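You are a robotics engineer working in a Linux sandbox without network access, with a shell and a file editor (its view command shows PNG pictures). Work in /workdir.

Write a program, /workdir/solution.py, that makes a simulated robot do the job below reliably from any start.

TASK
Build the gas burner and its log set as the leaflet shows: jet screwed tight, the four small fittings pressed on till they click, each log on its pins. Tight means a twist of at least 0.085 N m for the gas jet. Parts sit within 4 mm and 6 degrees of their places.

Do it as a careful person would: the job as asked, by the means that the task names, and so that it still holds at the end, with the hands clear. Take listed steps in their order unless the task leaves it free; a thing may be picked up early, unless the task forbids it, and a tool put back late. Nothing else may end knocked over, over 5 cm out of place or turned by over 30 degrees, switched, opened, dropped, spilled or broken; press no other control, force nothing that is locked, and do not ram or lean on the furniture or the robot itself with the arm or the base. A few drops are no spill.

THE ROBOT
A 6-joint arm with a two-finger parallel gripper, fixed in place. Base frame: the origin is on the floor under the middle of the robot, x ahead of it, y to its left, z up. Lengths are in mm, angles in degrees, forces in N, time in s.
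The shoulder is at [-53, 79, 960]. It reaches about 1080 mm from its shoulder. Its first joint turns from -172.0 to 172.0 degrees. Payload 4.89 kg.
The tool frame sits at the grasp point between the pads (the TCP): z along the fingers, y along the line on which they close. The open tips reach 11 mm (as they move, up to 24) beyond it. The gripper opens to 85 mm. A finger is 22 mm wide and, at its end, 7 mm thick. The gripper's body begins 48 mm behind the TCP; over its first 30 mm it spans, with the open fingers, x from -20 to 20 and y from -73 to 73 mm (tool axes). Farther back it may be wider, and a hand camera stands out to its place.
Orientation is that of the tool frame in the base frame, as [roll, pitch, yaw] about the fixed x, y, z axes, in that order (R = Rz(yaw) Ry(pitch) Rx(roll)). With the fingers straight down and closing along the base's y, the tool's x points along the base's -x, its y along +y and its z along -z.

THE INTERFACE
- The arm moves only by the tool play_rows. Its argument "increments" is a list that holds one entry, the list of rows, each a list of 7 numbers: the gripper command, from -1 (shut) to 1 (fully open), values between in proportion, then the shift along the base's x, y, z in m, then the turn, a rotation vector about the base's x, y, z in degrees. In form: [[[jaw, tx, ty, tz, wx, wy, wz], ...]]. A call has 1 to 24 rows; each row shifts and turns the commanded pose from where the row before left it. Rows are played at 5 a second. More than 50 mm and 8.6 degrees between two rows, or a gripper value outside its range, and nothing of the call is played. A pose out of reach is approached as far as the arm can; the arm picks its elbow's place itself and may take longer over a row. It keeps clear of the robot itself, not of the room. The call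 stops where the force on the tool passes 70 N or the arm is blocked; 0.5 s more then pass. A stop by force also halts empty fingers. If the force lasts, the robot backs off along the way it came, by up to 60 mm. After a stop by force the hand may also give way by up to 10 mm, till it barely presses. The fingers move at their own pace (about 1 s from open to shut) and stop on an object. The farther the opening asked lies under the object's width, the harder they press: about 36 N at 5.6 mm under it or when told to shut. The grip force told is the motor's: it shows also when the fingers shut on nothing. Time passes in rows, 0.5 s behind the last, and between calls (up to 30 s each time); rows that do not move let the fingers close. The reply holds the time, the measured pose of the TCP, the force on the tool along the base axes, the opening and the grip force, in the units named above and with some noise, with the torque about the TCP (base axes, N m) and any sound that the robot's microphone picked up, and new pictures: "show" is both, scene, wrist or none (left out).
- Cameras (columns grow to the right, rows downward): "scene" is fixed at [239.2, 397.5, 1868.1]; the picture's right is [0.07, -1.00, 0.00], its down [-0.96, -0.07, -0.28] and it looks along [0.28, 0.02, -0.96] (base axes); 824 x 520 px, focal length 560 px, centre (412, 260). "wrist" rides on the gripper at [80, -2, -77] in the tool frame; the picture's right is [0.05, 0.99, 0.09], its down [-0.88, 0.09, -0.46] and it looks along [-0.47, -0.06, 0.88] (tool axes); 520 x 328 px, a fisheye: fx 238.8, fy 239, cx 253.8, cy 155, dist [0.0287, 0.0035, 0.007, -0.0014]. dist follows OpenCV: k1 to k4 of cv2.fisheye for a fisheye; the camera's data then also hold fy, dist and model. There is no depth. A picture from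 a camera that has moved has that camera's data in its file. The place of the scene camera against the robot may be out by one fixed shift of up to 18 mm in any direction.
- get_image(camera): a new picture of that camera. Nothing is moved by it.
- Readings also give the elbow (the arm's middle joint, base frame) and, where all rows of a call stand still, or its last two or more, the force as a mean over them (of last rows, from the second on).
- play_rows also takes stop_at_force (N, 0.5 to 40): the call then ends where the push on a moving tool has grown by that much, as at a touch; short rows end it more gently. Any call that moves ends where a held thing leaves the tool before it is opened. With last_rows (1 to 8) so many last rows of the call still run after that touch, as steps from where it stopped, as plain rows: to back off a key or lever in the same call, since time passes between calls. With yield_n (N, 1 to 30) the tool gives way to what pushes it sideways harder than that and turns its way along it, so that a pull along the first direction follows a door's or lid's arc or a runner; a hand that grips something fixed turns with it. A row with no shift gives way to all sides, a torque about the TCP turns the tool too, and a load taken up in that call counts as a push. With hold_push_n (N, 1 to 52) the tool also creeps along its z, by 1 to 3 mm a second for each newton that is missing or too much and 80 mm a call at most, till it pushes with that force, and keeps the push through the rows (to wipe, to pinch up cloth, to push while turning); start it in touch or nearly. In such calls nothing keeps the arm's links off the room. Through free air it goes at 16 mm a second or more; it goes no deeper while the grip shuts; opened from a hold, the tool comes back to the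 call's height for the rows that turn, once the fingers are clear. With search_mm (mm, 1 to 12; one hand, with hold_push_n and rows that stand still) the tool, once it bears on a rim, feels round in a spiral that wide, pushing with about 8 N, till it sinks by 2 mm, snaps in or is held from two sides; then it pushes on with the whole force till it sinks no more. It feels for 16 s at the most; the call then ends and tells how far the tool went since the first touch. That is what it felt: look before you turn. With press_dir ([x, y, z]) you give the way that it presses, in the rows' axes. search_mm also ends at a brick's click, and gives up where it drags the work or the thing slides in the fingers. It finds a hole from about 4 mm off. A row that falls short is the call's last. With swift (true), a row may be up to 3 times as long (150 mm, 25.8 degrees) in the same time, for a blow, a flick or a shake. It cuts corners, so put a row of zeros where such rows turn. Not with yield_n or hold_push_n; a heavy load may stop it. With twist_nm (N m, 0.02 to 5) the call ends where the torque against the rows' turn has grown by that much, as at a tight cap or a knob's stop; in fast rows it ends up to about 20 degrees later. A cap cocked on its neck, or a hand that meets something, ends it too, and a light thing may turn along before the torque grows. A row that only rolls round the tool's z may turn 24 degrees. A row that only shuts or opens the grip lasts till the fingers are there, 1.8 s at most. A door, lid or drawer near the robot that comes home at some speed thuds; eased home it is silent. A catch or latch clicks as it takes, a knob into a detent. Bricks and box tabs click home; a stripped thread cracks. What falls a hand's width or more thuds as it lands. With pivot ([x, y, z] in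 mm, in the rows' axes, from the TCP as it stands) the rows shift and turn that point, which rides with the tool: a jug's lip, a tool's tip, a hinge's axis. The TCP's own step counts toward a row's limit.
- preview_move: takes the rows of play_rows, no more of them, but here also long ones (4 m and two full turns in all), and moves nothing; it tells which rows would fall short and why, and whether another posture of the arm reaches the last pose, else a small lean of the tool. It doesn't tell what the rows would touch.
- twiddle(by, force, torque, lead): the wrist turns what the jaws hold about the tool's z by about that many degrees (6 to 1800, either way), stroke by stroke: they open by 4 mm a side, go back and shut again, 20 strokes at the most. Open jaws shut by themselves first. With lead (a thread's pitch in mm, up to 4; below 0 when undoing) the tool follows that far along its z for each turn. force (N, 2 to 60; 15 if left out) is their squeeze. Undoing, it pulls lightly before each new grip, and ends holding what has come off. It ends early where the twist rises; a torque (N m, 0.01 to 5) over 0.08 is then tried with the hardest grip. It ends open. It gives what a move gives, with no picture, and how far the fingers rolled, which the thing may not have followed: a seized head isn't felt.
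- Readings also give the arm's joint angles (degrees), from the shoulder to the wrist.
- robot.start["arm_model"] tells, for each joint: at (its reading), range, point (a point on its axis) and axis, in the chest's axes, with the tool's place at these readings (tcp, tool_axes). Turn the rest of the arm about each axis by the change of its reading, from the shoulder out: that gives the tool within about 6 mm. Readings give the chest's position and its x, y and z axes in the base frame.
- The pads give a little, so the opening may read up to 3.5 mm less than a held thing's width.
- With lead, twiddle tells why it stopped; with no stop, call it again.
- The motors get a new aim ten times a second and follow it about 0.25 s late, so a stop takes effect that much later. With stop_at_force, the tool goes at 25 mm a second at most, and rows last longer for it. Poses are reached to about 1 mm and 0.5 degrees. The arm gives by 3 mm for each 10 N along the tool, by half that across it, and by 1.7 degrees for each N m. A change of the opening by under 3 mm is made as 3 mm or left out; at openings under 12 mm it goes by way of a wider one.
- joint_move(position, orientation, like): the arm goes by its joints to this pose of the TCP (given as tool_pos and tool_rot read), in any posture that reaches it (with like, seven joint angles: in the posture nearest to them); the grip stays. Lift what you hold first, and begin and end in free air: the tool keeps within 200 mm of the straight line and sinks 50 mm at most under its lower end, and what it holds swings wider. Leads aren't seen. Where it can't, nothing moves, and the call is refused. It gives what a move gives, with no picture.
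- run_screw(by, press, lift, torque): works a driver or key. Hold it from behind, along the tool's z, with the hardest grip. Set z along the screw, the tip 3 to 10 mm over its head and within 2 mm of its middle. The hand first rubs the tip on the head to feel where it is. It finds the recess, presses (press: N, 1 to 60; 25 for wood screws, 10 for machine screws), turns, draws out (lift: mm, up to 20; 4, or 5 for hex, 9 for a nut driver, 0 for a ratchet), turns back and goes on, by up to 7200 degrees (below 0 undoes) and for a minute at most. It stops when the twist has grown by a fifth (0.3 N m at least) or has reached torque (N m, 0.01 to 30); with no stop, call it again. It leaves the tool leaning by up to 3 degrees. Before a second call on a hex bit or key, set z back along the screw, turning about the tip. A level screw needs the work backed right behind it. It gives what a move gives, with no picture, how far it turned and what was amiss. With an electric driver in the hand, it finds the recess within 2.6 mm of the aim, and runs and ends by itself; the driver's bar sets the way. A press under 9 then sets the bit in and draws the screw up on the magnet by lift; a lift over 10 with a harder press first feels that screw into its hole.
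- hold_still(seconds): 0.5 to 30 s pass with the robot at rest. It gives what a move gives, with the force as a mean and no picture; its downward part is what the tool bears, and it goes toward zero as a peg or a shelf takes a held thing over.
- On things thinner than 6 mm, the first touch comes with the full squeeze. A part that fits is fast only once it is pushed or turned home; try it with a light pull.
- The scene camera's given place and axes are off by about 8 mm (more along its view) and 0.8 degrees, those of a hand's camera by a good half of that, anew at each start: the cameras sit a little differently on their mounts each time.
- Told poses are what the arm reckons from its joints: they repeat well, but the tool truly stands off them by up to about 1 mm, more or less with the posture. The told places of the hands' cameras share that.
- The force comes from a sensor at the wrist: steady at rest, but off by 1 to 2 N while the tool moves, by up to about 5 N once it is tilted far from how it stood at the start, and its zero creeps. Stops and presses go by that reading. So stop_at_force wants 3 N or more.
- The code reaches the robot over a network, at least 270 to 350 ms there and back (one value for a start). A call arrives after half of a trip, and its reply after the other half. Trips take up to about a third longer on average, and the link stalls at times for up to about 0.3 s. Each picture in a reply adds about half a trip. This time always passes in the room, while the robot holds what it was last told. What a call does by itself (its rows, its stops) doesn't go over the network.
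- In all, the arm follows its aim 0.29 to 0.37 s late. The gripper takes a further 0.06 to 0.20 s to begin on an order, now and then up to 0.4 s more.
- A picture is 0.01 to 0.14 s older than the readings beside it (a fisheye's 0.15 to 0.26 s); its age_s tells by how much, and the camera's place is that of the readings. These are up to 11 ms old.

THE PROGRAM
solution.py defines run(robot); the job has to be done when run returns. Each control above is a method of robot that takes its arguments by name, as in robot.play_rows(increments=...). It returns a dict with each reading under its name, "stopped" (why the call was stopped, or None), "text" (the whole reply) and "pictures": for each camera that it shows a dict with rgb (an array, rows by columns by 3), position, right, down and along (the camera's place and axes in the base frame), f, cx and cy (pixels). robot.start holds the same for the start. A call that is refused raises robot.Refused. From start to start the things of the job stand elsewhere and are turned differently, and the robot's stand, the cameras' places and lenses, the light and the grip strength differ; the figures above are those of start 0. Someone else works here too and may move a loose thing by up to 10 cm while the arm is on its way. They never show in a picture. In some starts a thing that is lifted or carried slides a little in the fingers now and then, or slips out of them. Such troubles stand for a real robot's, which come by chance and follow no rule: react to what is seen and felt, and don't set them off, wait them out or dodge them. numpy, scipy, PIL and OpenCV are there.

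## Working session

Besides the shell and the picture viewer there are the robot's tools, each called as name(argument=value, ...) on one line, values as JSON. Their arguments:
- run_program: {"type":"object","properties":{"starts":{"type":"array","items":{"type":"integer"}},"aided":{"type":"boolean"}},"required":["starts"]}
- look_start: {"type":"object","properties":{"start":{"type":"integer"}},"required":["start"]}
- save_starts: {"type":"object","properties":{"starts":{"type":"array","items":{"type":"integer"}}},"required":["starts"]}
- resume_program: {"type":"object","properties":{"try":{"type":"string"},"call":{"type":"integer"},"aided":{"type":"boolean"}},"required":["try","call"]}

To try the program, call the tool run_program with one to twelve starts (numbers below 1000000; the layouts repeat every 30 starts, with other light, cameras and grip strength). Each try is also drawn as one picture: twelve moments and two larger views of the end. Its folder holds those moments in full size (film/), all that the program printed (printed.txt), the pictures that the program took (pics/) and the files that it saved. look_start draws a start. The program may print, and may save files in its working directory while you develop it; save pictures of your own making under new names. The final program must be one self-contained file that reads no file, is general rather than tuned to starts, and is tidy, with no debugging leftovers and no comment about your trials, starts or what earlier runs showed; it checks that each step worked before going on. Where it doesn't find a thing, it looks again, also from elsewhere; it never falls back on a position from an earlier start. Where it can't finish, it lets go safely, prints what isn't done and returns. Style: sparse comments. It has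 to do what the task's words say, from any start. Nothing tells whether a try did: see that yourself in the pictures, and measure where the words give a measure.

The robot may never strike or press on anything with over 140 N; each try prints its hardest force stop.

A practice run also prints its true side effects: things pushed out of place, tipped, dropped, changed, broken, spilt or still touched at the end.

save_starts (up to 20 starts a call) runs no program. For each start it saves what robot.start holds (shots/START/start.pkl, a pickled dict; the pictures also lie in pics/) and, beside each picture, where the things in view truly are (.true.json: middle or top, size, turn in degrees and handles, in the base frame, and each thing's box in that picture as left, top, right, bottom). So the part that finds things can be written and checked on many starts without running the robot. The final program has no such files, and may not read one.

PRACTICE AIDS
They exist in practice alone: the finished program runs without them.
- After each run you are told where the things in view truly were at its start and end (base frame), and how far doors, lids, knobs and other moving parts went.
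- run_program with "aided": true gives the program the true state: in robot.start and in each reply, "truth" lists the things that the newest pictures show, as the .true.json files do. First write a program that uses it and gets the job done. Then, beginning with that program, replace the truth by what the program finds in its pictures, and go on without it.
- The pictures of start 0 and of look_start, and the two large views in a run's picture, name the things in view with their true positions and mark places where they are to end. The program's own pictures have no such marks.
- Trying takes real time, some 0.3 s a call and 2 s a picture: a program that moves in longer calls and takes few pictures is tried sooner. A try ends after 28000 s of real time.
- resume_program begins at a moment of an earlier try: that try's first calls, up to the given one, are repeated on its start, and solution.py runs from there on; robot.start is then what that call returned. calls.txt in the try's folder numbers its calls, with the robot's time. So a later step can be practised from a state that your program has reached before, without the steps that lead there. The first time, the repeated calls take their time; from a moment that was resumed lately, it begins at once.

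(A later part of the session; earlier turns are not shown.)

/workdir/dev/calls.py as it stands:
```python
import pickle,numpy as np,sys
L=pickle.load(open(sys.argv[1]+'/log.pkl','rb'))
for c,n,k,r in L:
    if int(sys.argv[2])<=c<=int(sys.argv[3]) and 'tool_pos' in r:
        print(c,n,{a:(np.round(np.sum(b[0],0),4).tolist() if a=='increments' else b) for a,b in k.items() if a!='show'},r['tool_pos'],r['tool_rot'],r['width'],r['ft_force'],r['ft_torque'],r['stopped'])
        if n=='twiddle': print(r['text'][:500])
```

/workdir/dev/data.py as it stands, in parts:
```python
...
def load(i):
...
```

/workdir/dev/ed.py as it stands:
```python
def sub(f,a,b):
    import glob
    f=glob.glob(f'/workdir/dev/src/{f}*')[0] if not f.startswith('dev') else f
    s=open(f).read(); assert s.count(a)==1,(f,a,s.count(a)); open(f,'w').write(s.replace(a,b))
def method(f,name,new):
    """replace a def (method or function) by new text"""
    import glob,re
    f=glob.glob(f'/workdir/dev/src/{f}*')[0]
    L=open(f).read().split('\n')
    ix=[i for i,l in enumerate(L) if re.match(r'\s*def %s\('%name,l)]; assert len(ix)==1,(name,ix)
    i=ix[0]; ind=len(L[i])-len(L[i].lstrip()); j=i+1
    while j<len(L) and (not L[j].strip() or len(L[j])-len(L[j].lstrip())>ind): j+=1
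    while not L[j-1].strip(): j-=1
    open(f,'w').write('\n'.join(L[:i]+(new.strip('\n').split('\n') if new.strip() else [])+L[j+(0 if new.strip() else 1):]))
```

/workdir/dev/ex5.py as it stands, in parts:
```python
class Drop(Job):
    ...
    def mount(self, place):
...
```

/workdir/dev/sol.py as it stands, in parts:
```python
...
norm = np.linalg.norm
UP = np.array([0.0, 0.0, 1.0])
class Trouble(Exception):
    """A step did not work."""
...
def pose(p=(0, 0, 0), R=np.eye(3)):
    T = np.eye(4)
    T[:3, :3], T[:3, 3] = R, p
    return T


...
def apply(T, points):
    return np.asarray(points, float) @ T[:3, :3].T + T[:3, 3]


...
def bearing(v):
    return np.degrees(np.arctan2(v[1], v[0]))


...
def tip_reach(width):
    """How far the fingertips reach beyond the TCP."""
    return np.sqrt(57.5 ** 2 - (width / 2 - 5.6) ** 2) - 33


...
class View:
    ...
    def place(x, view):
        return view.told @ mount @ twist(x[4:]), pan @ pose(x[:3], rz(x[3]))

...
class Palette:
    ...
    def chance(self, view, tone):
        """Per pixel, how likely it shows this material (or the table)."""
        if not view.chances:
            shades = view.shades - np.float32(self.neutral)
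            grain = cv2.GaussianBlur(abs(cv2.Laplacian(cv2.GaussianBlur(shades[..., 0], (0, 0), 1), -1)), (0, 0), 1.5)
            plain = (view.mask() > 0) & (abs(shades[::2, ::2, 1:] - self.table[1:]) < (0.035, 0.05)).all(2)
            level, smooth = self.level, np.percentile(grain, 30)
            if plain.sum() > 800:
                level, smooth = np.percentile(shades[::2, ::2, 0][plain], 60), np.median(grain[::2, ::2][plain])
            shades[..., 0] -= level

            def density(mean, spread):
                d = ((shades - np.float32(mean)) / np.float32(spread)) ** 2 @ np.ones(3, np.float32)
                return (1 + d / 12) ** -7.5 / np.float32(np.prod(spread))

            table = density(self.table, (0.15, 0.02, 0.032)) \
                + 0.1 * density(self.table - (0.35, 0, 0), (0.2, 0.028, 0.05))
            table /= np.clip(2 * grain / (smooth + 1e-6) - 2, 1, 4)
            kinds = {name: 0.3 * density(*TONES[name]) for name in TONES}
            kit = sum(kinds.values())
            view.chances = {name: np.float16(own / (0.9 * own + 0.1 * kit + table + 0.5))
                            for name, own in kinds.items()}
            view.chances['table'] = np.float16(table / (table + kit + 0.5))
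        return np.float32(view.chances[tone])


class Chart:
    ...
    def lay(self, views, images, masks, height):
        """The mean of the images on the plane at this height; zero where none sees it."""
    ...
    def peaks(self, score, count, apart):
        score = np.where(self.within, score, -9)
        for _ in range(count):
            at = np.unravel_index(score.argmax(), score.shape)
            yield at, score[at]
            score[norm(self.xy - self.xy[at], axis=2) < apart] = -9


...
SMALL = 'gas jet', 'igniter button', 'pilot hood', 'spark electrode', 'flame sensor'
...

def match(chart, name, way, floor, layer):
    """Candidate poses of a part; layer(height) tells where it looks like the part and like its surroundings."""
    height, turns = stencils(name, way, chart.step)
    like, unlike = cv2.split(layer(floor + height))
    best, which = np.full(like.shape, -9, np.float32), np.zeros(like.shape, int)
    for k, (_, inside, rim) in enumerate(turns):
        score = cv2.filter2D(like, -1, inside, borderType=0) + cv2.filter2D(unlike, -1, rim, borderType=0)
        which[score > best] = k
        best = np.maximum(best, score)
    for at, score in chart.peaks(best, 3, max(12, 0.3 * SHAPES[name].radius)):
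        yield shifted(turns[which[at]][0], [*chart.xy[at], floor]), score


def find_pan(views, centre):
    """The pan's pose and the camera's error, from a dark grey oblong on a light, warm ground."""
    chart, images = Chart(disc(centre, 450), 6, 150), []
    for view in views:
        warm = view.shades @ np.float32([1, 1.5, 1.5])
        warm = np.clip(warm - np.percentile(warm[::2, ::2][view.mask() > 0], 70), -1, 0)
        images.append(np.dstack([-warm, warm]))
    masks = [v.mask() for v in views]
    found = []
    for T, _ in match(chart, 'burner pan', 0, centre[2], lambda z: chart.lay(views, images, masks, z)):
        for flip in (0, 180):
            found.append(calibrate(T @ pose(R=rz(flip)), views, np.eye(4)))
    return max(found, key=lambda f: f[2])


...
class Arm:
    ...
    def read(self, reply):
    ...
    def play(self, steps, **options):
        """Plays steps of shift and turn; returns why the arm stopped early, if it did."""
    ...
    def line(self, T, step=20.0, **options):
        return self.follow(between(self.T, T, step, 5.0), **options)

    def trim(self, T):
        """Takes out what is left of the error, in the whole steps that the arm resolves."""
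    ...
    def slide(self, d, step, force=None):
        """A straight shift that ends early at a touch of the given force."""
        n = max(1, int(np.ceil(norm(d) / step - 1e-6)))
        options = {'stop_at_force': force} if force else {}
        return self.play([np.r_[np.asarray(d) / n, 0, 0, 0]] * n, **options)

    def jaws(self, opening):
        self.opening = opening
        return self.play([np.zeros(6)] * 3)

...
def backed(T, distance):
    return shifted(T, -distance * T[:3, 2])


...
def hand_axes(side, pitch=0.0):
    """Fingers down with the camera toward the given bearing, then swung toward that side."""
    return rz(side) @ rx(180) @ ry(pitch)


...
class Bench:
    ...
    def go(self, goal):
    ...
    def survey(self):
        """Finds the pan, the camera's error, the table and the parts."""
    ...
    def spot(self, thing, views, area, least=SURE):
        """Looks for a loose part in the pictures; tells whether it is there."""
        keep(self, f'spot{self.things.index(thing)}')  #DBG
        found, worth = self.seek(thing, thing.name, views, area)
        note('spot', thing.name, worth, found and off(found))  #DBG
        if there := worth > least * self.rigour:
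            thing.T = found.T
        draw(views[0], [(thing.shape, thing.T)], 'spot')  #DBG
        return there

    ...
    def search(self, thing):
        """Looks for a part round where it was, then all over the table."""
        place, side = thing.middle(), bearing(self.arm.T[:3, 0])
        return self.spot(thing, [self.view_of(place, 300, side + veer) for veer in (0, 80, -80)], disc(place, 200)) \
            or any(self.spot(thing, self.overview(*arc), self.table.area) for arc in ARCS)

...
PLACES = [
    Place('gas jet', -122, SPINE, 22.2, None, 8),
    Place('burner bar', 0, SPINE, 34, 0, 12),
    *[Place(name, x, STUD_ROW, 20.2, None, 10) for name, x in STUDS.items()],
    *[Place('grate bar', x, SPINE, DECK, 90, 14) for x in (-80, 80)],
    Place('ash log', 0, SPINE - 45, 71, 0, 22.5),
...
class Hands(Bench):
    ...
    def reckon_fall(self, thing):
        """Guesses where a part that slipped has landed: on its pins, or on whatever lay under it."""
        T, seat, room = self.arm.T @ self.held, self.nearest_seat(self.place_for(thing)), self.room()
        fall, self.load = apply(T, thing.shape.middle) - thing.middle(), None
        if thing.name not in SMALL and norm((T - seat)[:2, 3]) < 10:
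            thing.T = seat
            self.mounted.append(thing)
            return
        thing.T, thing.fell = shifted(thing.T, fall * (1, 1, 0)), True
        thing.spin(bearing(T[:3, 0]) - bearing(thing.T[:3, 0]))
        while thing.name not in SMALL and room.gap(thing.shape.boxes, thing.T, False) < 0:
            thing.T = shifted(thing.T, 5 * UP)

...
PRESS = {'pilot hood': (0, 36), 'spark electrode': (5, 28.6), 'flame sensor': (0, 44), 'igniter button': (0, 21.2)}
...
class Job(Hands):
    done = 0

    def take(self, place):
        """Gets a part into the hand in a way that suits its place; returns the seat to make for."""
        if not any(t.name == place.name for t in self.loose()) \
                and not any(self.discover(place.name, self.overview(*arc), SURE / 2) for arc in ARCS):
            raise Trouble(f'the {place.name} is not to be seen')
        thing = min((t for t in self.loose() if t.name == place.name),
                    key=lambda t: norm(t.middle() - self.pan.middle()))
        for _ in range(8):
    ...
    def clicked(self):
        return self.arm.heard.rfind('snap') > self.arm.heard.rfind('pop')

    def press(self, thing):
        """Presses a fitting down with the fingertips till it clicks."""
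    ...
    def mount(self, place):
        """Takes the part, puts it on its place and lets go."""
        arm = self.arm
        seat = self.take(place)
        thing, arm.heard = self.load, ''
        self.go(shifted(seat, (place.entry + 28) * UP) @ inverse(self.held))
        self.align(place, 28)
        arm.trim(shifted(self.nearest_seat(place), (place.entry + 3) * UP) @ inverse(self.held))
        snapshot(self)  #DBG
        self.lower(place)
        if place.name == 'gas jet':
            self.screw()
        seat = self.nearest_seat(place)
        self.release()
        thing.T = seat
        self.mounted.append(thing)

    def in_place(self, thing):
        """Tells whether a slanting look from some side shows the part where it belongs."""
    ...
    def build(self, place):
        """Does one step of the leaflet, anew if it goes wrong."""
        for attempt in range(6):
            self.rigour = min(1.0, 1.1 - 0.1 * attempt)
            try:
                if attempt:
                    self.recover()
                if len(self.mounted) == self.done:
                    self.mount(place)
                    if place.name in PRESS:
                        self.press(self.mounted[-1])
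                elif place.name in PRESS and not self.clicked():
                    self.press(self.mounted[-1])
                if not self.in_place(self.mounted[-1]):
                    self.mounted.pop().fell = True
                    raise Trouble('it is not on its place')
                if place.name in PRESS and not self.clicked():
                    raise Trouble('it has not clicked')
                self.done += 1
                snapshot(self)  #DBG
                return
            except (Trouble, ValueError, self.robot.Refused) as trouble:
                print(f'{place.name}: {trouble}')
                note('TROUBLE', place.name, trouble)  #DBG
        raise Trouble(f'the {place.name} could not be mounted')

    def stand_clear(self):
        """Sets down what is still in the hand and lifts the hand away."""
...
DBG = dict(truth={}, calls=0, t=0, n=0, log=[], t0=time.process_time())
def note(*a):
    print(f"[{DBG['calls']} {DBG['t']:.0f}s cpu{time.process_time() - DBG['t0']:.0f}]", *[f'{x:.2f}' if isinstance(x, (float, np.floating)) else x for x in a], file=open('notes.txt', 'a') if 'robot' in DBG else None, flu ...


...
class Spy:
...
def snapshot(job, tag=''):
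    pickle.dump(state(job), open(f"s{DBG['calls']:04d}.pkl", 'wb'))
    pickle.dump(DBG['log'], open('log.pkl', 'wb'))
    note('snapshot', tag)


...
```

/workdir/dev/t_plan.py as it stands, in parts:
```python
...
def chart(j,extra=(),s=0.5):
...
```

View /workdir/dev/v.png

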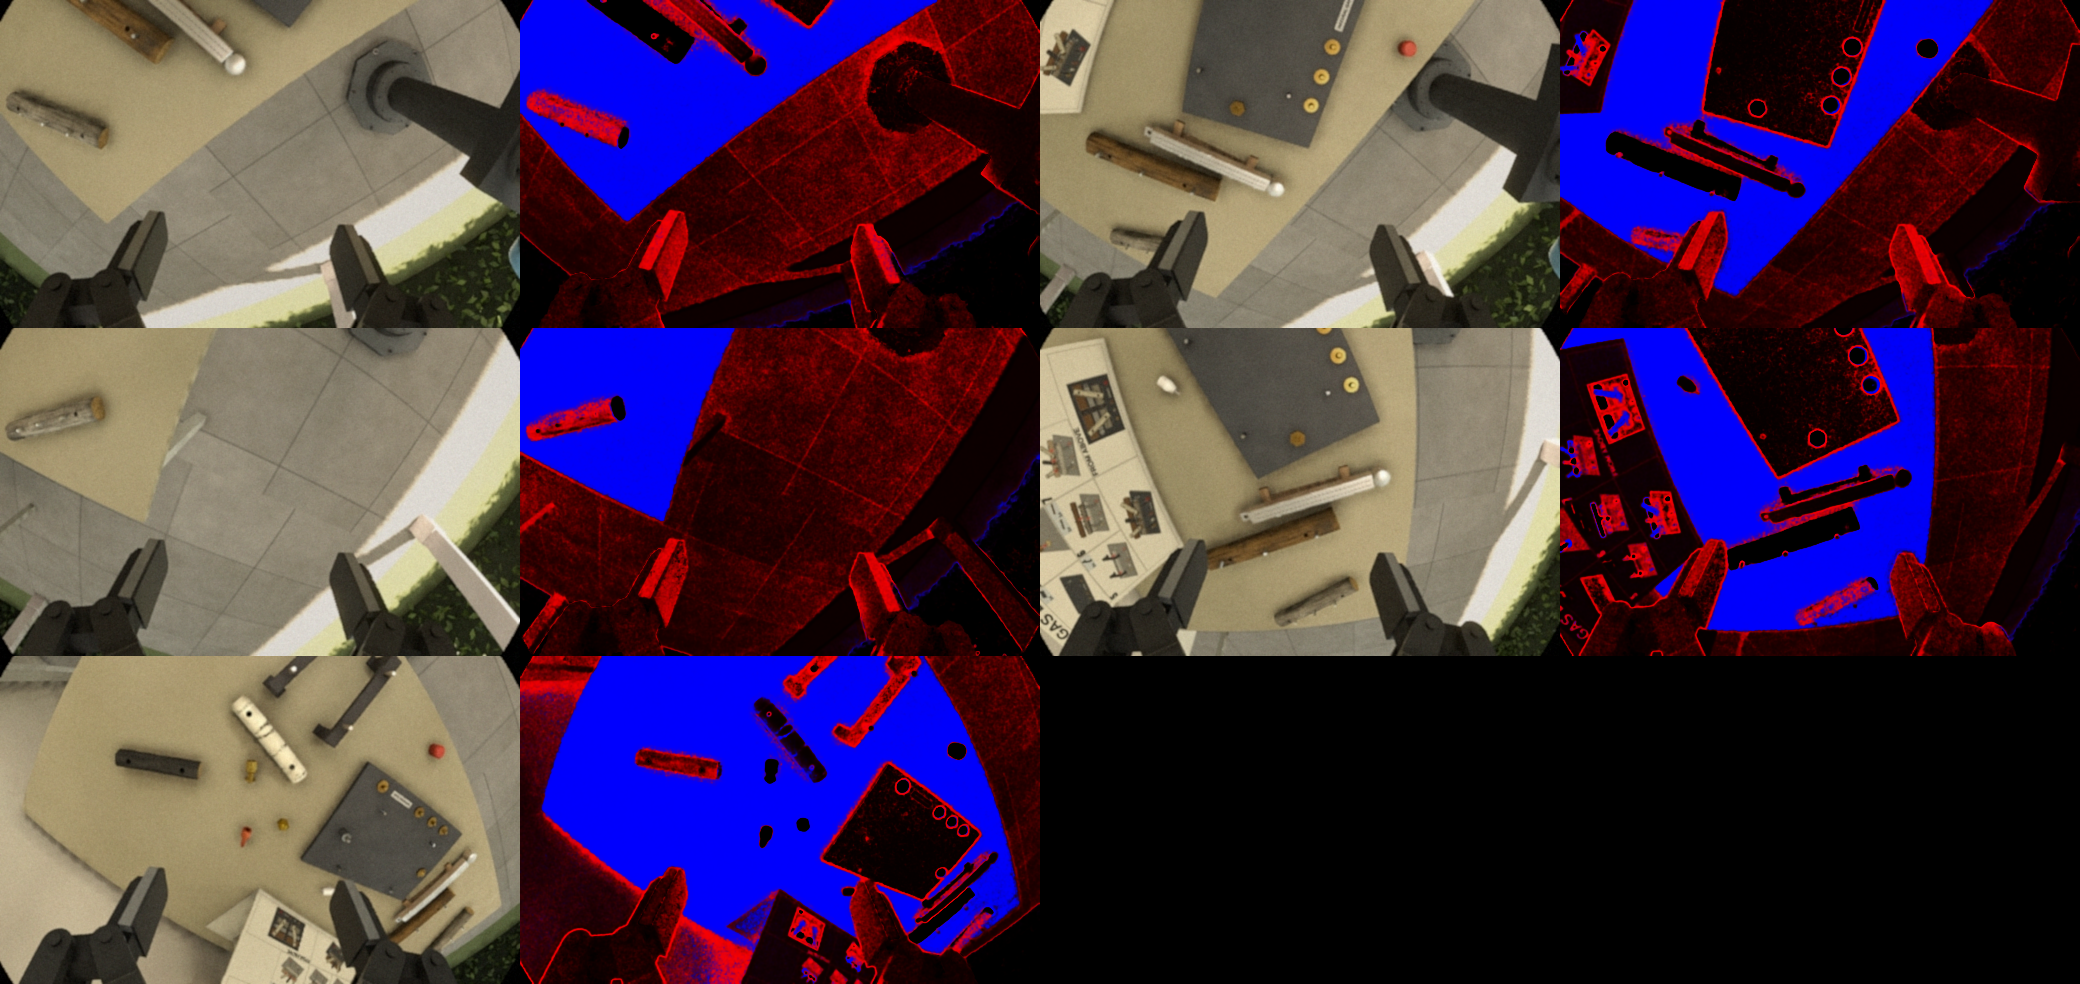

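```bash
cd /workdir && cat > dev/e1.py <<'E'
from ed import *
sub('04',"def match(chart, name, way, floor, layer):","def match(chart, name, way, floor, layer, count=3):")
sub('04',"chart.peaks(best, 3, max","chart.peaks(best, count, max")
sub('04',"lambda z: chart.lay(views, images, masks, z)):\n            # Upside","lambda z: chart.lay(views, images, masks, z), 5):\n            # Upside")
sub('04',"""            table /= np.clip""","""            # The table top is smooth, bark is not.
            table /= np.clip""")
sub('07',"worth > least * self.rigour:","worth > least * self.rigour * (1.35 if thing.name in SMALL else 1):")
method('09','screw','''
    def screw(self, thing):
        """Runs the jet down its thread, then turns on till the wrist feels it stand fast."""
        arm, flats = self.arm, apply(thing.T, (0, 0, 5 + tip_reach(18)))
        arm.jaws(30)
        above = pose(flats + 30 * UP, hand_axes(bearing(arm.T[:3, 0])))
        self.go(above)
        arm.trim(above)
        arm.slide(flats - arm.T[:3, 3], 4, 5)
        for _ in range(4):
            if arm.read(self.robot.twiddle(by=1500, force=15, torque=0.12, lead=1)):
                slack = arm.torque[2]
                arm.jaws(0)
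                for _ in range(25 * (arm.width > 15)):
                    arm.play([(0, 0, 0, 0, 0, -1), np.zeros(6), np.zeros(6)])
                    note('twist', arm.torque[2] - slack)  #DBG
                    if arm.torque[2] - slack > 0.2:
                        print(f'gas jet: tightened with {arm.torque[2] - slack:.2f} N m')
                        self.tight = True
                        break
            arm.jaws(30)
            if self.tight:
                break
            arm.slide(flats - 2 * UP - arm.T[:3, 3], 4, 5)
        arm.line(backed(arm.T, 40), 10)
''')
sub('09',"""        if place.name == 'gas jet':
            self.screw()
""","")
sub('09',"    done = 0\n","    done, tight = 0, False\n")
sub('09',"""                    self.mount(place)
                    if place.name in PRESS:
                        self.press(self.mounted[-1])
                elif place.name in PRESS and not self.clicked():
                    self.press(self.mounted[-1])
                if not self.in_place(self.mounted[-1]):
                    self.mounted.pop().fell = True
                    raise Trouble('it is not on its place')
                if place.name in PRESS and not self.clicked():
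                    raise Trouble('it has not clicked')
""","""                    self.mount(place)
                thing = self.mounted[-1]
                if place.name in PRESS:
                    self.press(thing)
                elif not self.tight:
                    self.screw(thing)
                if not self.in_place(thing):
                    self.mounted.pop().fell = True
                    raise Trouble('it is not on its place')
                if not self.tight or place.name in PRESS and not self.clicked():
                    raise Trouble('it is not fast yet')
""")
E
PYTHONPATH=dev python3 dev/e1.py; cat dev/build.sh; cat dev/ex5.py; cat dev/tail.py
```

```text
#!/bin/bash
# usage: build.sh [tail.py [state.pkl]] ; build.sh final
cd /workdir
if [ "$1" = final ]; then cat dev/src/*.py | grep -v '#DBG$' > solution.py; exit; fi
cat dev/src/*.py dev/dbg.py > dev/sol.py
cp dev/sol.py solution.py
if [ -n "$2" ]; then python3 -c "import base64,zlib;print('STATE = pickle.loads(zlib.decompress(base64.b64decode(%r)))'%base64.b64encode(zlib.compress(open('$2','rb').read())))" >> solution.py; else echo "STATE = None" >> solution.py; fi
[ -n "$1" ] && cat $1 >> solution.py
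python3 -m py_compile solution.py


class Drop(Job):
    dropped = False

    def mount(self, place):
        if self.dropped or self.done != self.which:
            return super().mount(place)
        arm, rng = self.arm, self.rng
        seat = self.take(place)
        path = self.route(shifted(seat, (place.entry + 28) * UP) @ inverse(self.held))
        inside = [k for k, T in enumerate(path) if (abs(apply(inverse(self.pan.T), T[:3, 3])[:2]) < (175, 127)).all() and norm((T - path[-1])[:2, 3]) > 8]
        arm.follow(path[:rng.choice(inside) + 1])
        arm.holding, self.dropped = 0, True
        arm.jaws(arm.width + 14); arm.play([np.zeros(6)] * 5); arm.slide(30 * UP, 10); arm.jaws(0); arm.T = shifted(arm.T, -30 * UP)
        if not ONLY_LOOK:
            raise Trouble('DROPPED')
        thing = self.load
        self.recover()
        thing.T = shifted(thing.T, 15 * UP)
        note('TROUBLE', 'DROPPED', thing.name, off(thing))
        views = self.close_views(thing)
        note('truth', off(thing))
        p, side = thing.middle(), bearing(arm.T[:3, 0])
        views += [self.view_of(p, 300, side + veer) for veer in (0, 80, -80)]
        for v in views: v.hand = []
        pickle.dump(dict(state(self), views=[v.__dict__ for v in views], k=self.things.index(thing)), open('drop.pkl', 'wb'))
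        raise KeyError('enough')


ONLY_LOOK = True


def run(robot):
    job = Drop(Spy(robot))
    job.rng = np.random.default_rng(int(robot.start['pictures']['scene']['rgb'].sum()))
    job.which = job.rng.choice([1, 6, 7, 7, 8, 9, 10, 11, 12])
    try:
        job.survey()
        for place in PLACES:
            job.build(place)
            if job.dropped: break
    except (Trouble, KeyError) as trouble:
        print(f'Stopped: {trouble}')
    job.stand_clear()
    snapshot(job)


def run(robot):
    job = Job.__new__(Job); job.robot = Spy(robot); job.arm = Arm(job.robot); job.doubt = 0.47
    restore(job, STATE)
    job.centre = job.pan.middle(); job.done = len(job.mounted)
    for t in job.loose(): t.fell = t.name == PLACES[job.done].name
    try:
        if job.load: job.recover()
        for place in PLACES[job.done:job.done + STATE.get('steps', 1)]:
            job.build(place)
    except Trouble as e:
        print('Stopped', e)
    job.stand_clear()
    snapshot(job)
```

```bash
cd /workdir && cat > dev/e1.py <<'E'
from ed import *
sub('08',"if thing.name not in SMALL and norm((T - seat)[:2, 3]) < 10:","if norm((T - seat)[:2, 3]) < (4 if thing.name in SMALL else 10):")
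E
PYTHONPATH=dev python3 dev/e1.py; cat > dev/ex6.py <<'E'


def run(robot):
    job = Job(Spy(robot))
    try:
        job.survey()
        snapshot(job)
        job.build(PLACES[0])
    except Trouble as trouble:
        print(f'Stopped: {trouble}')
    job.stand_clear()
    snapshot(job)
E
dev/build.sh dev/ex6.py
```

```text
(no output)
```

run_program(starts=[330,349,377,371,396,368], aided=true)

```text
start 330: the program ran to its end; ended at 242 s after 70 calls; force stops 0; side effects: none; picture: runs/064_start330/film.png
truly, at the start (base frame, mm): burner bar middle [358.0, 583.0, 753.0], turned 38.0 degrees; grate bar middle [644.0, 172.0, 777.0], turned -55.0 degrees; grate bar middle [684.0, 84.0, 777.0], turned 147.0 degrees; oak log middle [347.0, 880.0, 763.0], turned 57.0 degrees; ash log middle [300.0, 670.0, 763.0], turned -119.0 degrees; birch log middle [758.0, 82.0, 750.0], turned -135.0 degrees; charred log middle [733.0, 479.0, 750.0], turned 140.0 degrees; birch log middle [863.0, 312.0, 750.0], turned -46.0 degrees; gas jet middle [510.0, 183.0, 748.0], turned 144.0 degrees; pilot hood middle [882.0, 36.0, 747.0], turned 69.0 degrees; spark electrode middle [790.0, 294.0, 747.0], turned -168.0 degrees; flame sensor middle [486.0, 270.0, 745.0], turned -173.0 degrees; igniter button middle [564.0, 219.0, 749.0], turned -146.0 degrees; burner pan middle [541.0, 431.0, 763.0], turned -52.0 degrees
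truly, at the end (base frame, mm): burner bar middle [358.0, 583.0, 753.0], turned 38.0 degrees; grate bar middle [644.0, 172.0, 777.0], turned -55.0 degrees; grate bar middle [684.0, 84.0, 777.0], turned 147.0 degrees; oak log middle [347.0, 880.0, 763.0], turned 57.0 degrees; ash log middle [300.0, 670.0, 763.0], turned -119.0 degrees; birch log middle [758.0, 82.0, 750.0], turned -135.0 degrees; charred log middle [733.0, 479.0, 750.0], turned 140.0 degrees; birch log middle [863.0, 312.0, 750.0], turned -46.0 degrees; gas jet middle [480.0, 539.0, 770.0], turned 8.0 degrees; pilot hood middle [882.0, 36.0, 747.0], turned 69.0 degrees; spark electrode middle [790.0, 294.0, 747.0], turned -168.0 degrees; flame sensor middle [486.0, 270.0, 745.0], turned -173.0 degrees; igniter button middle [564.0, 219.0, 749.0], turned -146.0 degrees; burner pan middle [541.0, 431.0, 763.0], turned -52.0 degrees; wooden rest middle [341.0, 561.0, 742.0], turned -49.0 degrees; leaflet middle [828.0, 665.0, 871.0], turned -56.0 degrees
gas jet: tightened with 0.25 N m

start 349: the program ran to its end; ended at 253 s after 74 calls; force stops 0; side effects: none; picture: runs/064_start349/film.png
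truly, at the start (base frame, mm): burner bar middle [337.0, 788.0, 761.0], turned 53.0 degrees; grate bar middle [662.0, 330.0, 784.0], turned -32.0 degrees; grate bar middle [807.0, 340.0, 784.0], turned -136.0 degrees; oak log middle [147.0, 861.0, 770.0], turned 60.0 degrees; ash log middle [247.0, 812.0, 770.0], turned -114.0 degrees; birch log middle [719.0, 229.0, 757.0], turned 70.0 degrees; charred log middle [751.0, 583.0, 757.0], turned 21.0 degrees; birch log middle [829.0, 397.0, 757.0], turned -46.0 degrees; gas jet middle [570.0, 275.0, 755.0], turned -17.0 degrees; pilot hood middle [536.0, 367.0, 754.0], turned 24.0 degrees; spark electrode middle [604.0, 355.0, 754.0], turned 126.0 degrees; flame sensor middle [472.0, 401.0, 752.0], turned -61.0 degrees; igniter button middle [788.0, 223.0, 756.0], turned 44.0 degrees
truly, at the end (base frame, mm): burner bar middle [337.0, 788.0, 761.0], turned 53.0 degrees; grate bar middle [662.0, 330.0, 784.0], turned -32.0 degrees; grate bar middle [807.0, 340.0, 784.0], turned -136.0 degrees; oak log middle [147.0, 861.0, 770.0], turned 60.0 degrees; ash log middle [247.0, 812.0, 770.0], turned -114.0 degrees; birch log middle [719.0, 229.0, 757.0], turned 70.0 degrees; charred log middle [751.0, 583.0, 757.0], turned 21.0 degrees; birch log middle [829.0, 397.0, 757.0], turned -46.0 degrees; gas jet middle [409.0, 714.0, 777.0], turned 15.0 degrees; pilot hood middle [536.0, 367.0, 754.0], turned 24.0 degrees; spark electrode middle [604.0, 355.0, 754.0], turned 126.0 degrees; flame sensor middle [472.0, 401.0, 752.0], turned -61.0 degrees; igniter button middle [788.0, 223.0, 756.0], turned 44.0 degrees; wooden rest middle [368.0, 805.0, 749.0], turned -40.0 degrees; burner pan middle [484.0, 616.0, 770.0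], turned -45.0 degrees; leaflet middle [708.0, 881.0, 878.0], turned -47.0 degrees
gas jet: tightened with 0.21 N m

start 377: the program ran to its end; ended at 266 s after 78 calls; force stops 0; side effects: none; picture: runs/064_start377/film.png
truly, at the start (base frame, mm): burner bar middle [301.0, 605.0, 749.0], turned 69.0 degrees; grate bar middle [637.0, 267.0, 773.0], turned -34.0 degrees; grate bar middle [736.0, 278.0, 773.0], turned 138.0 degrees; oak log middle [170.0, 732.0, 758.0], turned -146.0 degrees; ash log middle [210.0, 580.0, 758.0], turned -118.0 degrees; birch log middle [858.0, 520.0, 746.0], turned -19.0 degrees; charred log middle [787.0, 90.0, 746.0], turned 134.0 degrees; birch log middle [864.0, 254.0, 746.0], turned 119.0 degrees; gas jet middle [742.0, 525.0, 743.0], turned 74.0 degrees; pilot hood middle [570.0, 284.0, 743.0], turned -50.0 degrees; spark electrode middle [599.0, 614.0, 742.0], turned 52.0 degrees; flame sensor middle [686.0, 414.0, 741.0], turned 9.0 degrees; igniter button middle [521.0, 279.0, 744.0], turned -105.0 degrees; wooden rest middle [302.0, 591.0, 738.0], turned -37.0 degrees
truly, at the end (base frame, mm): burner bar middle [301.0, 605.0, 749.0], turned 69.0 degrees; grate bar middle [637.0, 267.0, 773.0], turned -34.0 degrees; grate bar middle [736.0, 278.0, 773.0], turned 138.0 degrees; oak log middle [170.0, 732.0, 758.0], turned -146.0 degrees; ash log middle [210.0, 580.0, 758.0], turned -118.0 degrees; birch log middle [858.0, 520.0, 746.0], turned -19.0 degrees; charred log middle [787.0, 90.0, 746.0], turned 134.0 degrees; birch log middle [864.0, 254.0, 746.0], turned 119.0 degrees; gas jet middle [396.0, 574.0, 766.0], turned -37.0 degrees; pilot hood middle [570.0, 284.0, 743.0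], turned -50.0 degrees; spark electrode middle [599.0, 614.0, 742.0], turned 52.0 degrees; flame sensor middle [686.0, 414.0, 741.0], turned 9.0 degrees; igniter button middle [521.0, 279.0, 744.0], turned -105.0 degrees; wooden rest middle [302.0, 591.0, 738.0], turned -37.0 degrees; burner pan middle [483.0, 487.0, 759.0], turned -36.0 degrees; leaflet middle [595.0, 823.0, 867.0], turned -46.0 degrees
gas jet: tightened with 0.22 N m

start 371: the program ran to its end; ended at 233 s after 65 calls; force stops 0; side effects: none; picture: runs/064_start371/film.png
truly, at the start (base frame, mm): burner bar middle [566.0, 397.0, 746.0], turned 29.0 degrees; grate bar middle [700.0, -93.0, 770.0], turned -60.0 degrees; grate bar middle [672.0, -183.0, 770.0], turned -53.0 degrees; oak log middle [598.0, 635.0, 756.0], turned -149.0 degrees; ash log middle [562.0, 505.0, 756.0], turned 28.0 degrees; birch log middle [998.0, -45.0, 743.0], turned -104.0 degrees; charred log middle [679.0, -309.0, 743.0], turned -44.0 degrees; birch log middle [849.0, -181.0, 743.0], turned -50.0 degrees; gas jet middle [795.0, 16.0, 741.0], turned 29.0 degrees; pilot hood middle [969.0, 118.0, 740.0], turned 106.0 degrees; spark electrode middle [678.0, -15.0, 740.0], turned 82.0 degrees; flame sensor middle [848.0, 105.0, 738.0], turned -37.0 degrees; igniter button middle [829.0, -9.0, 742.0], turned 117.0 degrees; wooden rest middle [597.0, 413.0, 735.0], turned -60.0 degrees
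truly, at the end (base frame, mm): burner bar middle [566.0, 397.0, 746.0], turned 29.0 degrees; grate bar middle [700.0, -93.0, 770.0], turned -60.0 degrees; grate bar middle [672.0, -183.0, 770.0], turned -53.0 degrees; oak log middle [598.0, 635.0, 756.0], turned -149.0 degrees; ash log middle [562.0, 505.0, 756.0], turned 28.0 degrees; birch log middle [998.0, -45.0, 743.0], turned -104.0 degrees; charred log middle [679.0, -309.0, 743.0], turned -44.0 degrees; birch log middle [849.0, -181.0, 743.0], turned -50.0 degrees; gas jet middle [736.0, 279.0, 763.0], turned -127.0 degrees; pilot hood middle [969.0, 118.0, 740.0], turned 106.0 degrees; spark electrode middle [678.0, -15.0, 740.0], turned 82.0 degrees; flame sensor middle [848.0, 105.0, 738.0], turned -37.0 degrees; igniter button middle [829.0, -9.0, 742.0], turned 117.0 degrees; leaflet middle [940.0, 392.0, 864.0], turned -72.0 degrees; burner pan middle [648.0, 192.0, 756.0], turned -127.0 degrees; wooden rest middle [597.0, 413.0, 735.0], turned -60.0 degrees
gas jet: tightened with 0.35 N m

start 396: the program ran to its end; ended at 247 s after 67 calls; force stops 0; side effects: none; picture: runs/064_start396/film.png
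truly, at the start (base frame, mm): burner bar middle [338.0, 650.0, 748.0], turned 48.0 degrees; grate bar middle [895.0, 381.0, 772.0], turned 71.0 degrees; grate bar middle [724.0, 294.0, 772.0], turned -118.0 degrees; oak log middle [334.0, 790.0, 757.0], turned 59.0 degrees; ash log middle [181.0, 862.0, 757.0], turned -104.0 degrees; birch log middle [923.0, 232.0, 745.0], turned 168.0 degrees; charred log middle [709.0, 199.0, 745.0], turned -13.0 degrees; birch log middle [743.0, 503.0, 745.0], turned -127.0 degrees; gas jet middle [594.0, 671.0, 742.0], turned -38.0 degrees; pilot hood middle [609.0, 315.0, 742.0], turned 151.0 degrees; spark electrode middle [579.0, 269.0, 741.0], turned 74.0 degrees; flame sensor middle [491.0, 290.0, 740.0], turned -85.0 degrees; igniter button middle [818.0, 160.0, 743.0], turned 97.0 degrees; wooden rest middle [346.0, 670.0, 737.0], turned -41.0 degrees; burner pan middle [510.0, 532.0, 758.0], turned -39.0 degrees
truly, at the end (base frame, mm): burner bar middle [338.0, 650.0, 748.0], turned 48.0 degrees; grate bar middle [895.0, 381.0, 772.0], turned 71.0 degrees; grate bar middle [724.0, 294.0, 772.0], turned -118.0 degrees; oak log middle [334.0, 790.0, 757.0], turned 59.0 degrees; ash log middle [181.0, 862.0, 757.0], turned -104.0 degrees; birch log middle [923.0, 232.0, 745.0], turned 168.0 degrees; charred log middle [709.0, 199.0, 745.0], turned -13.0 degrees; birch log middle [743.0, 503.0, 745.0], turned -127.0 degrees; gas jet middle [425.0, 622.0, 764.0], turned -98.0 degrees; pilot hood middle [609.0, 315.0, 742.0], turned 151.0 degrees; spark electrode middle [579.0, 269.0, 741.0], turned 74.0 degrees; flame sensor middle [491.0, 290.0, 740.0], turned -85.0 degrees; igniter button middle [818.0, 160.0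, 743.0], turned 97.0 degrees; wooden rest middle [346.0, 670.0, 737.0], turned -41.0 degrees; burner pan middle [510.0, 532.0, 758.0], turned -39.0 degrees; leaflet middle [750.0, 797.0, 865.0], turned -41.0 degrees
gas jet: tightened with 0.27 N m

start 368: the program ran to its end; ended at 265 s after 83 calls; force stops 0; side effects: none; picture: runs/064_start368/film.png
truly, at the start (base frame, mm): burner bar middle [147.0, 673.0, 754.0], turned 67.0 degrees; grate bar middle [527.0, 389.0, 777.0], turned -44.0 degrees; grate bar middle [638.0, 176.0, 777.0], turned 67.0 degrees; oak log middle [165.0, 870.0, 763.0], turned 49.0 degrees; ash log middle [27.0, 947.0, 763.0], turned -123.0 degrees; birch log middle [683.0, 288.0, 750.0], turned -69.0 degrees; charred log middle [642.0, 462.0, 750.0], turned -40.0 degrees; birch log middle [738.0, 539.0, 750.0], turned -179.0 degrees; gas jet middle [476.0, 470.0, 748.0], turned -128.0 degrees; pilot hood middle [383.0, 368.0, 747.0], turned 169.0 degrees; spark electrode middle [527.0, 628.0, 747.0], turned -169.0 degrees; flame sensor middle [549.0, 309.0, 746.0], turned 150.0 degrees; igniter button middle [419.0, 778.0, 749.0], turned -123.0 degrees; wooden rest middle [151.0, 703.0, 742.0], turned -39.0 degrees
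truly, at the end (base frame, mm): burner bar middle [147.0, 673.0, 754.0], turned 67.0 degrees; grate bar middle [527.0, 389.0, 777.0], turned -44.0 degrees; grate bar middle [638.0, 176.0, 777.0], turned 67.0 degrees; oak log middle [165.0, 870.0, 763.0], turned 49.0 degrees; ash log middle [27.0, 947.0, 763.0], turned -123.0 degrees; birch log middle [683.0, 288.0, 750.0], turned -69.0 degrees; charred log middle [642.0, 462.0, 750.0], turned -40.0 degrees; birch log middle [738.0, 539.0, 750.0], turned -179.0 degrees; gas jet middle [256.0, 682.0, 770.0], turned 142.0 degrees; pilot hood middle [383.0, 368.0, 747.0], turned 169.0 degrees; spark electrode middle [527.0, 628.0, 747.0], turned -169.0 degrees; flame sensor middle [549.0, 309.0, 746.0], turned 150.0 degrees; igniter button middle [419.0, 778.0, 749.0], turned -123.0 degrees; wooden rest middle [151.0, 703.0, 742.0], turned -39.0 degrees; burner pan middle [342.0, 594.0, 763.0], turned -38.0 degrees; leaflet middle [529.0, 889.0, 871.0], turned -36.0 degrees
gas jet: tightened with 0.32 N m
```

```bash
cd /workdir && dev/sum.sh 064; for d in runs/064_*; do grep -h "twiddle" $d/notes.txt | cut -c1-150; head -15 $d/notes.txt | awk '{printf "%s %s ", substr($4,1,3), $6} END {print ""}'; done; python3 dev/calls.py runs/064_start330 50 70 | grep -E "^[0-9]+ " | cut -c1-230; cp -r dev/src dev/bak/10
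```

```text
== 064_start330 ga
== 064_start349 ga
== 064_start368 ga
== 064_start371 ga
== 064_start377 ga
== 064_start396 ga
[53 196s cpu30]    > twiddle  {'fingers rolled': 1050.0, 'strokes': 7} [0.2, 0.3, -0.2] 28.10
[56 219s cpu30]    > twiddle the twist at the wrist rose to the torque asked for {'fingers rolled': 19.0, 'strokes': 2} [0.0, 0.3, 0.0] 28.10
pan 430.8 oak 0.74 ash 0.91 bur 0.94 gra 0.99 gra 1.02 bir 1.00 bir 0.97 cha 1.09 ign 0.66 fla 1.17 pil 1.11 spa 0.86 gas 1.03 woo 0.41 
[57 205s cpu28]    > twiddle  {'fingers rolled': 1040.0, 'strokes': 7} [-0.3, 0.4, 0.1] 28.40
[60 229s cpu28]    > twiddle the twist at the wrist rose to the torque asked for {'fingers rolled': 29.0, 'strokes': 2} [-0.1, 0.3, -0.2] 28.40
pan 615.86 oak 0.69 ash 0.74 bur 0.92 gra 0.93 gra 0.66 bir 0.85 bir 0.47 cha 1.00 ign 0.90 fla 1.14 pil 0.92 spa 0.80 gas 1.13 woo 0.33 
[64 213s cpu29]    > twiddle  {'fingers rolled': 1040.0, 'strokes': 7} [0.2, 0.1, 0.1] 28.00
[67 238s cpu29]    > twiddle the twist at the wrist rose to the torque asked for {'fingers rolled': 19.0, 'strokes': 2} [-0.2, 0.4, 0.4] 28.00
pan 593.65 oak 0.71 ash 0.67 bur 0.90 gra 0.95 gra 0.91 bir 0.67 bir 0.61 cha 1.00 ign 0.79 fla 1.08 pil 1.18 spa 0.67 gas 1.15 woo 0.37 
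[55 195s cpu26]    > twiddle  {'fingers rolled': 1000.0, 'strokes': 7} [0.3, -0.3, 0.2] 28.00
[58 220s cpu26]    > twiddle the twist at the wrist rose to the torque asked for {'fingers rolled': 83.0, 'strokes': 3} [0.6, 0.1, 0.6] 28.00
pan 192.12 oak 0.86 ash 1.22 bur 1.14 gra 1.04 gra 1.01 bir 1.21 bir 1.04 cha 1.24 ign 0.94 fla 1.18 pil 0.86 spa 1.11 gas 1.14 woo 0.30 
[61 216s cpu30]    > twiddle  {'fingers rolled': 1060.0, 'strokes': 7} [0.0, 0.0, -0.6] 28.10
[64 241s cpu30]    > twiddle the twist at the wrist rose to the torque asked for {'fingers rolled': 7.0, 'strokes': 2} [0.3, 0.1, -0.3] 28.10
pan 487.19 oak 0.74 ash 1.01 bur 1.02 gra 0.96 gra 0.91 bir 0.94 bir 0.87 cha 1.17 ign 0.82 fla 0.85 pil 1.09 spa 1.04 gas 1.04 woo 0 
[54 201s cpu28]    > twiddle  {'fingers rolled': 930.0, 'strokes': 6} [1.1, 0.9, -0.6] 28.00
[57 228s cpu28]    > twiddle the twist at the wrist rose to the torque asked for {'fingers rolled': 128.0, 'strokes': 3} [1.3, 0.3, 0.5] 28.00
pan 531.62 oak 0.86 ash 1.15 bur 1.05 gra 0.96 gra 0.94 bir 1.09 bir 1.00 cha 1.17 ign 1.17 fla 1.17 pil 1.06 spa 0.92 gas 1.22 woo 0.32 
50 play_rows {'increments': [-0.5882, -0.0001, 0.001, -0.0105, -0.3362, 0.753, 0.0014]} [480.5, 538.5, 819.7] [179.8, -0.3, -141.9] 31.3 [-0.8, -0.5, 0.6] [0.06, -0.12, 0.0] None
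51 play_rows {'increments': [-0.5882, 0.0, 0.0, 0.0, 0.0, -0.5, 0.0]} [480.4, 538.4, 819.9] [179.9, 0.2, -141.9] 31.3 [-0.1, 0.1, 0.3] [-0.02, -0.02, 0.02] None
52 play_rows {'increments': [-2.3529, 0.0004, -0.0001, -0.0303, 0.0, 0.0, 0.0], 'stop_at_force': 5} [480.4, 538.4, 789.5] [179.9, 0.2, -141.9] 31.3 [-0.1, -0.2, 0.7] [0.02, -0.01, 0.0] None
53 twiddle {'by': 1500, 'force': 15, 'torque': 0.12, 'lead': 1} [480.7, 537.8, 785.3] [179.9, -0.1, 68.1] 28.1 [0.2, 0.3, -0.2] [-0.04, 0.02, 0.01] None
54 play_rows {'increments': [-0.8824, 0.0, 0.0, 0.0, 0.0, 0.0, 0.0]} [480.7, 537.8, 785.3] [179.9, -0.1, 68.1] 31.3 [0.3, 0.0, 0.0] [-0.01, 0.03, 0.01] None
55 play_rows {'increments': [-0.2941, 0.0001, 0.0005, 0.0023, 0.0, 0.0, 0.0], 'stop_at_force': 5} [480.3, 538.7, 787.2] [179.9, -0.1, 68.1] 31.3 [0.0, -0.1, 0.4] [0.01, 0.0, 0.01] None
56 twiddle {'by': 1500, 'force': 15, 'torque': 0.12, 'lead': 1} [481.0, 538.4, 787.3] [180.0, 0.3, -135.6] 28.1 [0.0, 0.3, 0.0] [-0.05, 0.0, 0.02] the twist at the wrist rose to the torque asked for
57 play_rows {'increments': [-3.0, 0.0, 0.0, 0.0, 0.0, 0.0, 0.0]} [481.0, 538.5, 787.3] [180.0, 0.3, -135.6] 18.0 [-0.1, 0.3, 0.2] [-0.05, -0.02, 0.0] None
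58 play_rows {'increments': [-3.0, 0.0, 0.0, 0.0, 0.0, 0.0, -1.0]} [481.0, 538.5, 787.3] [180.0, 0.3, -136.4] 18.0 [-0.2, 0.2, 0.2] [-0.03, -0.05, 0.17] None
59 play_rows {'increments': [-3.0, 0.0, 0.0, 0.0, 0.0, 0.0, -1.0]} [481.0, 538.5, 787.3] [-180.0, 0.3, -137.5] 18.0 [-0.5, 0.0, -0.2] [0.01, -0.09, 0.13] None
60 play_rows {'increments': [-3.0, 0.0, 0.0, 0.0, 0.0, 0.0, -1.0]} [481.0, 538.4, 787.3] [180.0, 0.3, -138.4] 18.0 [-0.2, -0.1, 0.2] [0.04, -0.05, 0.13] None
61 play_rows {'increments': [-3.0, 0.0, 0.0, 0.0, 0.0, 0.0, -1.0]} [481.0, 538.4, 787.3] [-180.0, 0.3, -139.6] 18.0 [-0.3, 0.2, 0.1] [-0.01, -0.06, 0.13] None
62 play_rows {'increments': [-3.0, 0.0, 0.0, 0.0, 0.0, 0.0, -1.0]} [481.0, 538.4, 787.3] [179.9, 0.3, -140.4] 18.0 [-0.7, 0.5, 0.3] [-0.06, -0.11, 0.15] None
63 play_rows {'increments': [-3.0, 0.0, 0.0, 0.0, 0.0, 0.0, -1.0]} [481.0, 538.4, 787.3] [-180.0, 0.3, -141.6] 18.0 [-0.9, 0.6, 0.1] [-0.08, -0.16, 0.14] None
64 play_rows {'increments': [-3.0, 0.0, 0.0, 0.0, 0.0, 0.0, -1.0]} [481.0, 538.4, 787.3] [180.0, 0.3, -142.3] 18.0 [-0.7, 0.4, 0.3] [-0.08, -0.11, 0.14] None
65 play_rows {'increments': [-3.0, 0.0, 0.0, 0.0, 0.0, 0.0, -1.0]} [481.0, 538.4, 787.3] [-179.9, 0.3, -143.2] 18.0 [-0.3, 0.1, 0.1] [0.0, -0.05, 0.27] None
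66 play_rows {'increments': [-0.8824, 0.0, 0.0, 0.0, 0.0, 0.0, 0.0]} [481.0, 538.4, 787.3] [-179.9, 0.3, -143.8] 29.9 [-0.5, 0.1, 0.4] [-0.01, -0.07, 0.01] None
67 play_rows {'increments': [-1.4706, -0.0002, -0.0001, 0.04, 0.0, 0.0, 0.0]} [480.9, 538.1, 827.2] [-179.9, 0.3, -143.8] 29.9 [-0.1, 0.4, -0.3] [-0.05, -0.02, -0.01] None
68 play_rows {'increments': [-1.1765, -0.0073, -0.0141, 0.0194, 5.8093, -7.7686, 0.009]} [473.1, 524.2, 846.4] [179.9, 10.2, -143.8] 29.9 [-0.4, 0.2, 1.1] [-0.06, -0.02, -0.01] None
70 play_rows {'increments': [-2.9412, 0.0, -0.0, 0.1736, 0.0, 0.0, 0.0]} [473.2, 524.0, 1020.5] [179.9, 10.1, -143.8] 29.9 [-0.7, 0.7, 0.2] [-0.12, -0.09, -0.03] None
```

```bash
cd /workdir && cat > dev/t_b.py <<'E'
import pickle,numpy as np,glob,re
n=0; seen=set()
for d in sorted(glob.glob('runs/0[2-6]*_start*')):
    try: L=pickle.load(open(d+'/log.pkl','rb')); s=pickle.load(open(sorted(glob.glob(d+'/s0*.pkl'))[0],'rb'))
    except: continue
    if L[0][0]!=1 or len(L)<150: continue
    n+=1; P=np.linalg.inv(s['things'][0][1])
    notes=open(d+'/notes.txt').read() if glob.glob(d+'/notes.txt') else ''
    last=None
    for i,(c,nm,k,r) in enumerate(L):
        if 'tool_pos' not in r: continue
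        if r['stopped'] and 'left the tool' in r['stopped']:
            m=re.search(r'\[%d .*TROUBLE (\w+ \w+)'%c,notes)
            g=[x for x in re.findall(r'\[(\d+) (\d+)s .*gripped',notes) if int(x[0])<c]
            print(d[5:],c,m and m[1],(P@np.r_[r['tool_pos'],1])[:3].round(),'since grip',g and (c-int(g[-1][0]),round(r['time_s']-int(g[-1][1]))))
print(n)
E
python3 dev/t_b.py
```

```text
027_start0 297 None [362. -99.  93.] since grip []
027_start2 307 None [251. -57. 157.] since grip []
028_start0 254 None [268. -78.  92.] since grip []
028_start2 287 None [263. -65. 158.] since grip []
031_start7 99 pilot hood [226.  73. 117.] since grip (2, 3)
031_start7 325 ash log [ 123. -153.  120.] since grip (2, 4)
031_start7 363 oak log [-345. -113.   51.] since grip (1, 1)
031_start9 508 charred log [268. 311.  53.] since grip (1, 2)
033_start15 299 grate bar [ 232. -173.   92.] since grip (1, 2)
033_start17 464 charred log [ 480. -138.  182.] since grip (2, 3)
035_start50 104 burner bar [-243.   20.  150.] since grip (2, 4)
035_start50 419 grate bar [-396.   69.   92.] since grip (1, 2)
035_start58 453 birch log [258. 287.  55.] since grip (1, 2)
036_start61 60 gas jet [-254.   -8.  117.] since grip (2, 5)
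036_start62 299 grate bar [247. -56. 157.] since grip (2, 4)
036_start62 337 grate bar [369. -92. 158.] since grip (2, 4)
036_start63 287 grate bar [ 296. -106.   93.] since grip (1, 2)
036_start66 393 oak log [-300.   93.   56.] since grip (1, 3)
036_start88 140 pilot hood [-182. -183.  118.] since grip (2, 3)
038_start102 97 burner bar [-216.  164.   61.] since grip (1, 2)
038_start104 338 ash log [-313.  -65.  147.] since grip (2, 4)
038_start105 381 birch log [310. -60. 178.] since grip (2, 4)
042_start62 273 setup Trouble [-362.  -18.   56.] since grip (1, 2)
048_start153 233 flame sensor [278.  19. 117.] since grip (2, 3)
048_start156 382 grate bar [273. 101. 157.] since grip (2, 4)
048_start158 566 charred log [319.  79.  56.] since grip (2, 2)
048_start167 437 charred log [ 480. -138.  182.] since grip (2, 4)
048_start177 708 birch log [262. -42.  61.] since grip (2, 3)
049_start177 78 burner bar [-229.    6.  121.] since grip (2, 3)
049_start177 469 birch log [348. 115. 119.] since grip (2, 3)
049_start180 197 flame sensor [  25. -131.  114.] since grip (2, 6)
049_start180 212 flame sensor [ -39. -162.   53.] since grip (1, 1)
049_start180 296 grate bar [255. -69. 157.] since grip (2, 4)
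049_start189 210 flame sensor [321.  43.  52.] since grip (1, 2)
049_start189 415 birch log [400. -75. 121.] since grip (2, 4)
050_start177 132 None [ 527. -103.   71.] since grip (3, 5)
050_start189 315 grate bar [  94. -167.  158.] since grip (2, 3)
055_start223 246 igniter button [191. -45. 116.] since grip (2, 4)
063_start325 246 flame sensor [290.  37. 118.] since grip (2, 4)
063_start330 133 gas jet [-126.   31.   70.] since grip (1, 2)
063_start330 423 gas jet [-111.   24.  121.] since grip (2, 4)
063_start344 194 flame sensor [  -5. -144.   53.] since grip (1, 2)
119
```

```bash
cd /workdir && dev/build.sh && df -h . | tail -1 && du -sh runs
```

```text
/dev/vda        252G   11G   71G  14% /
8.9G	runs
```

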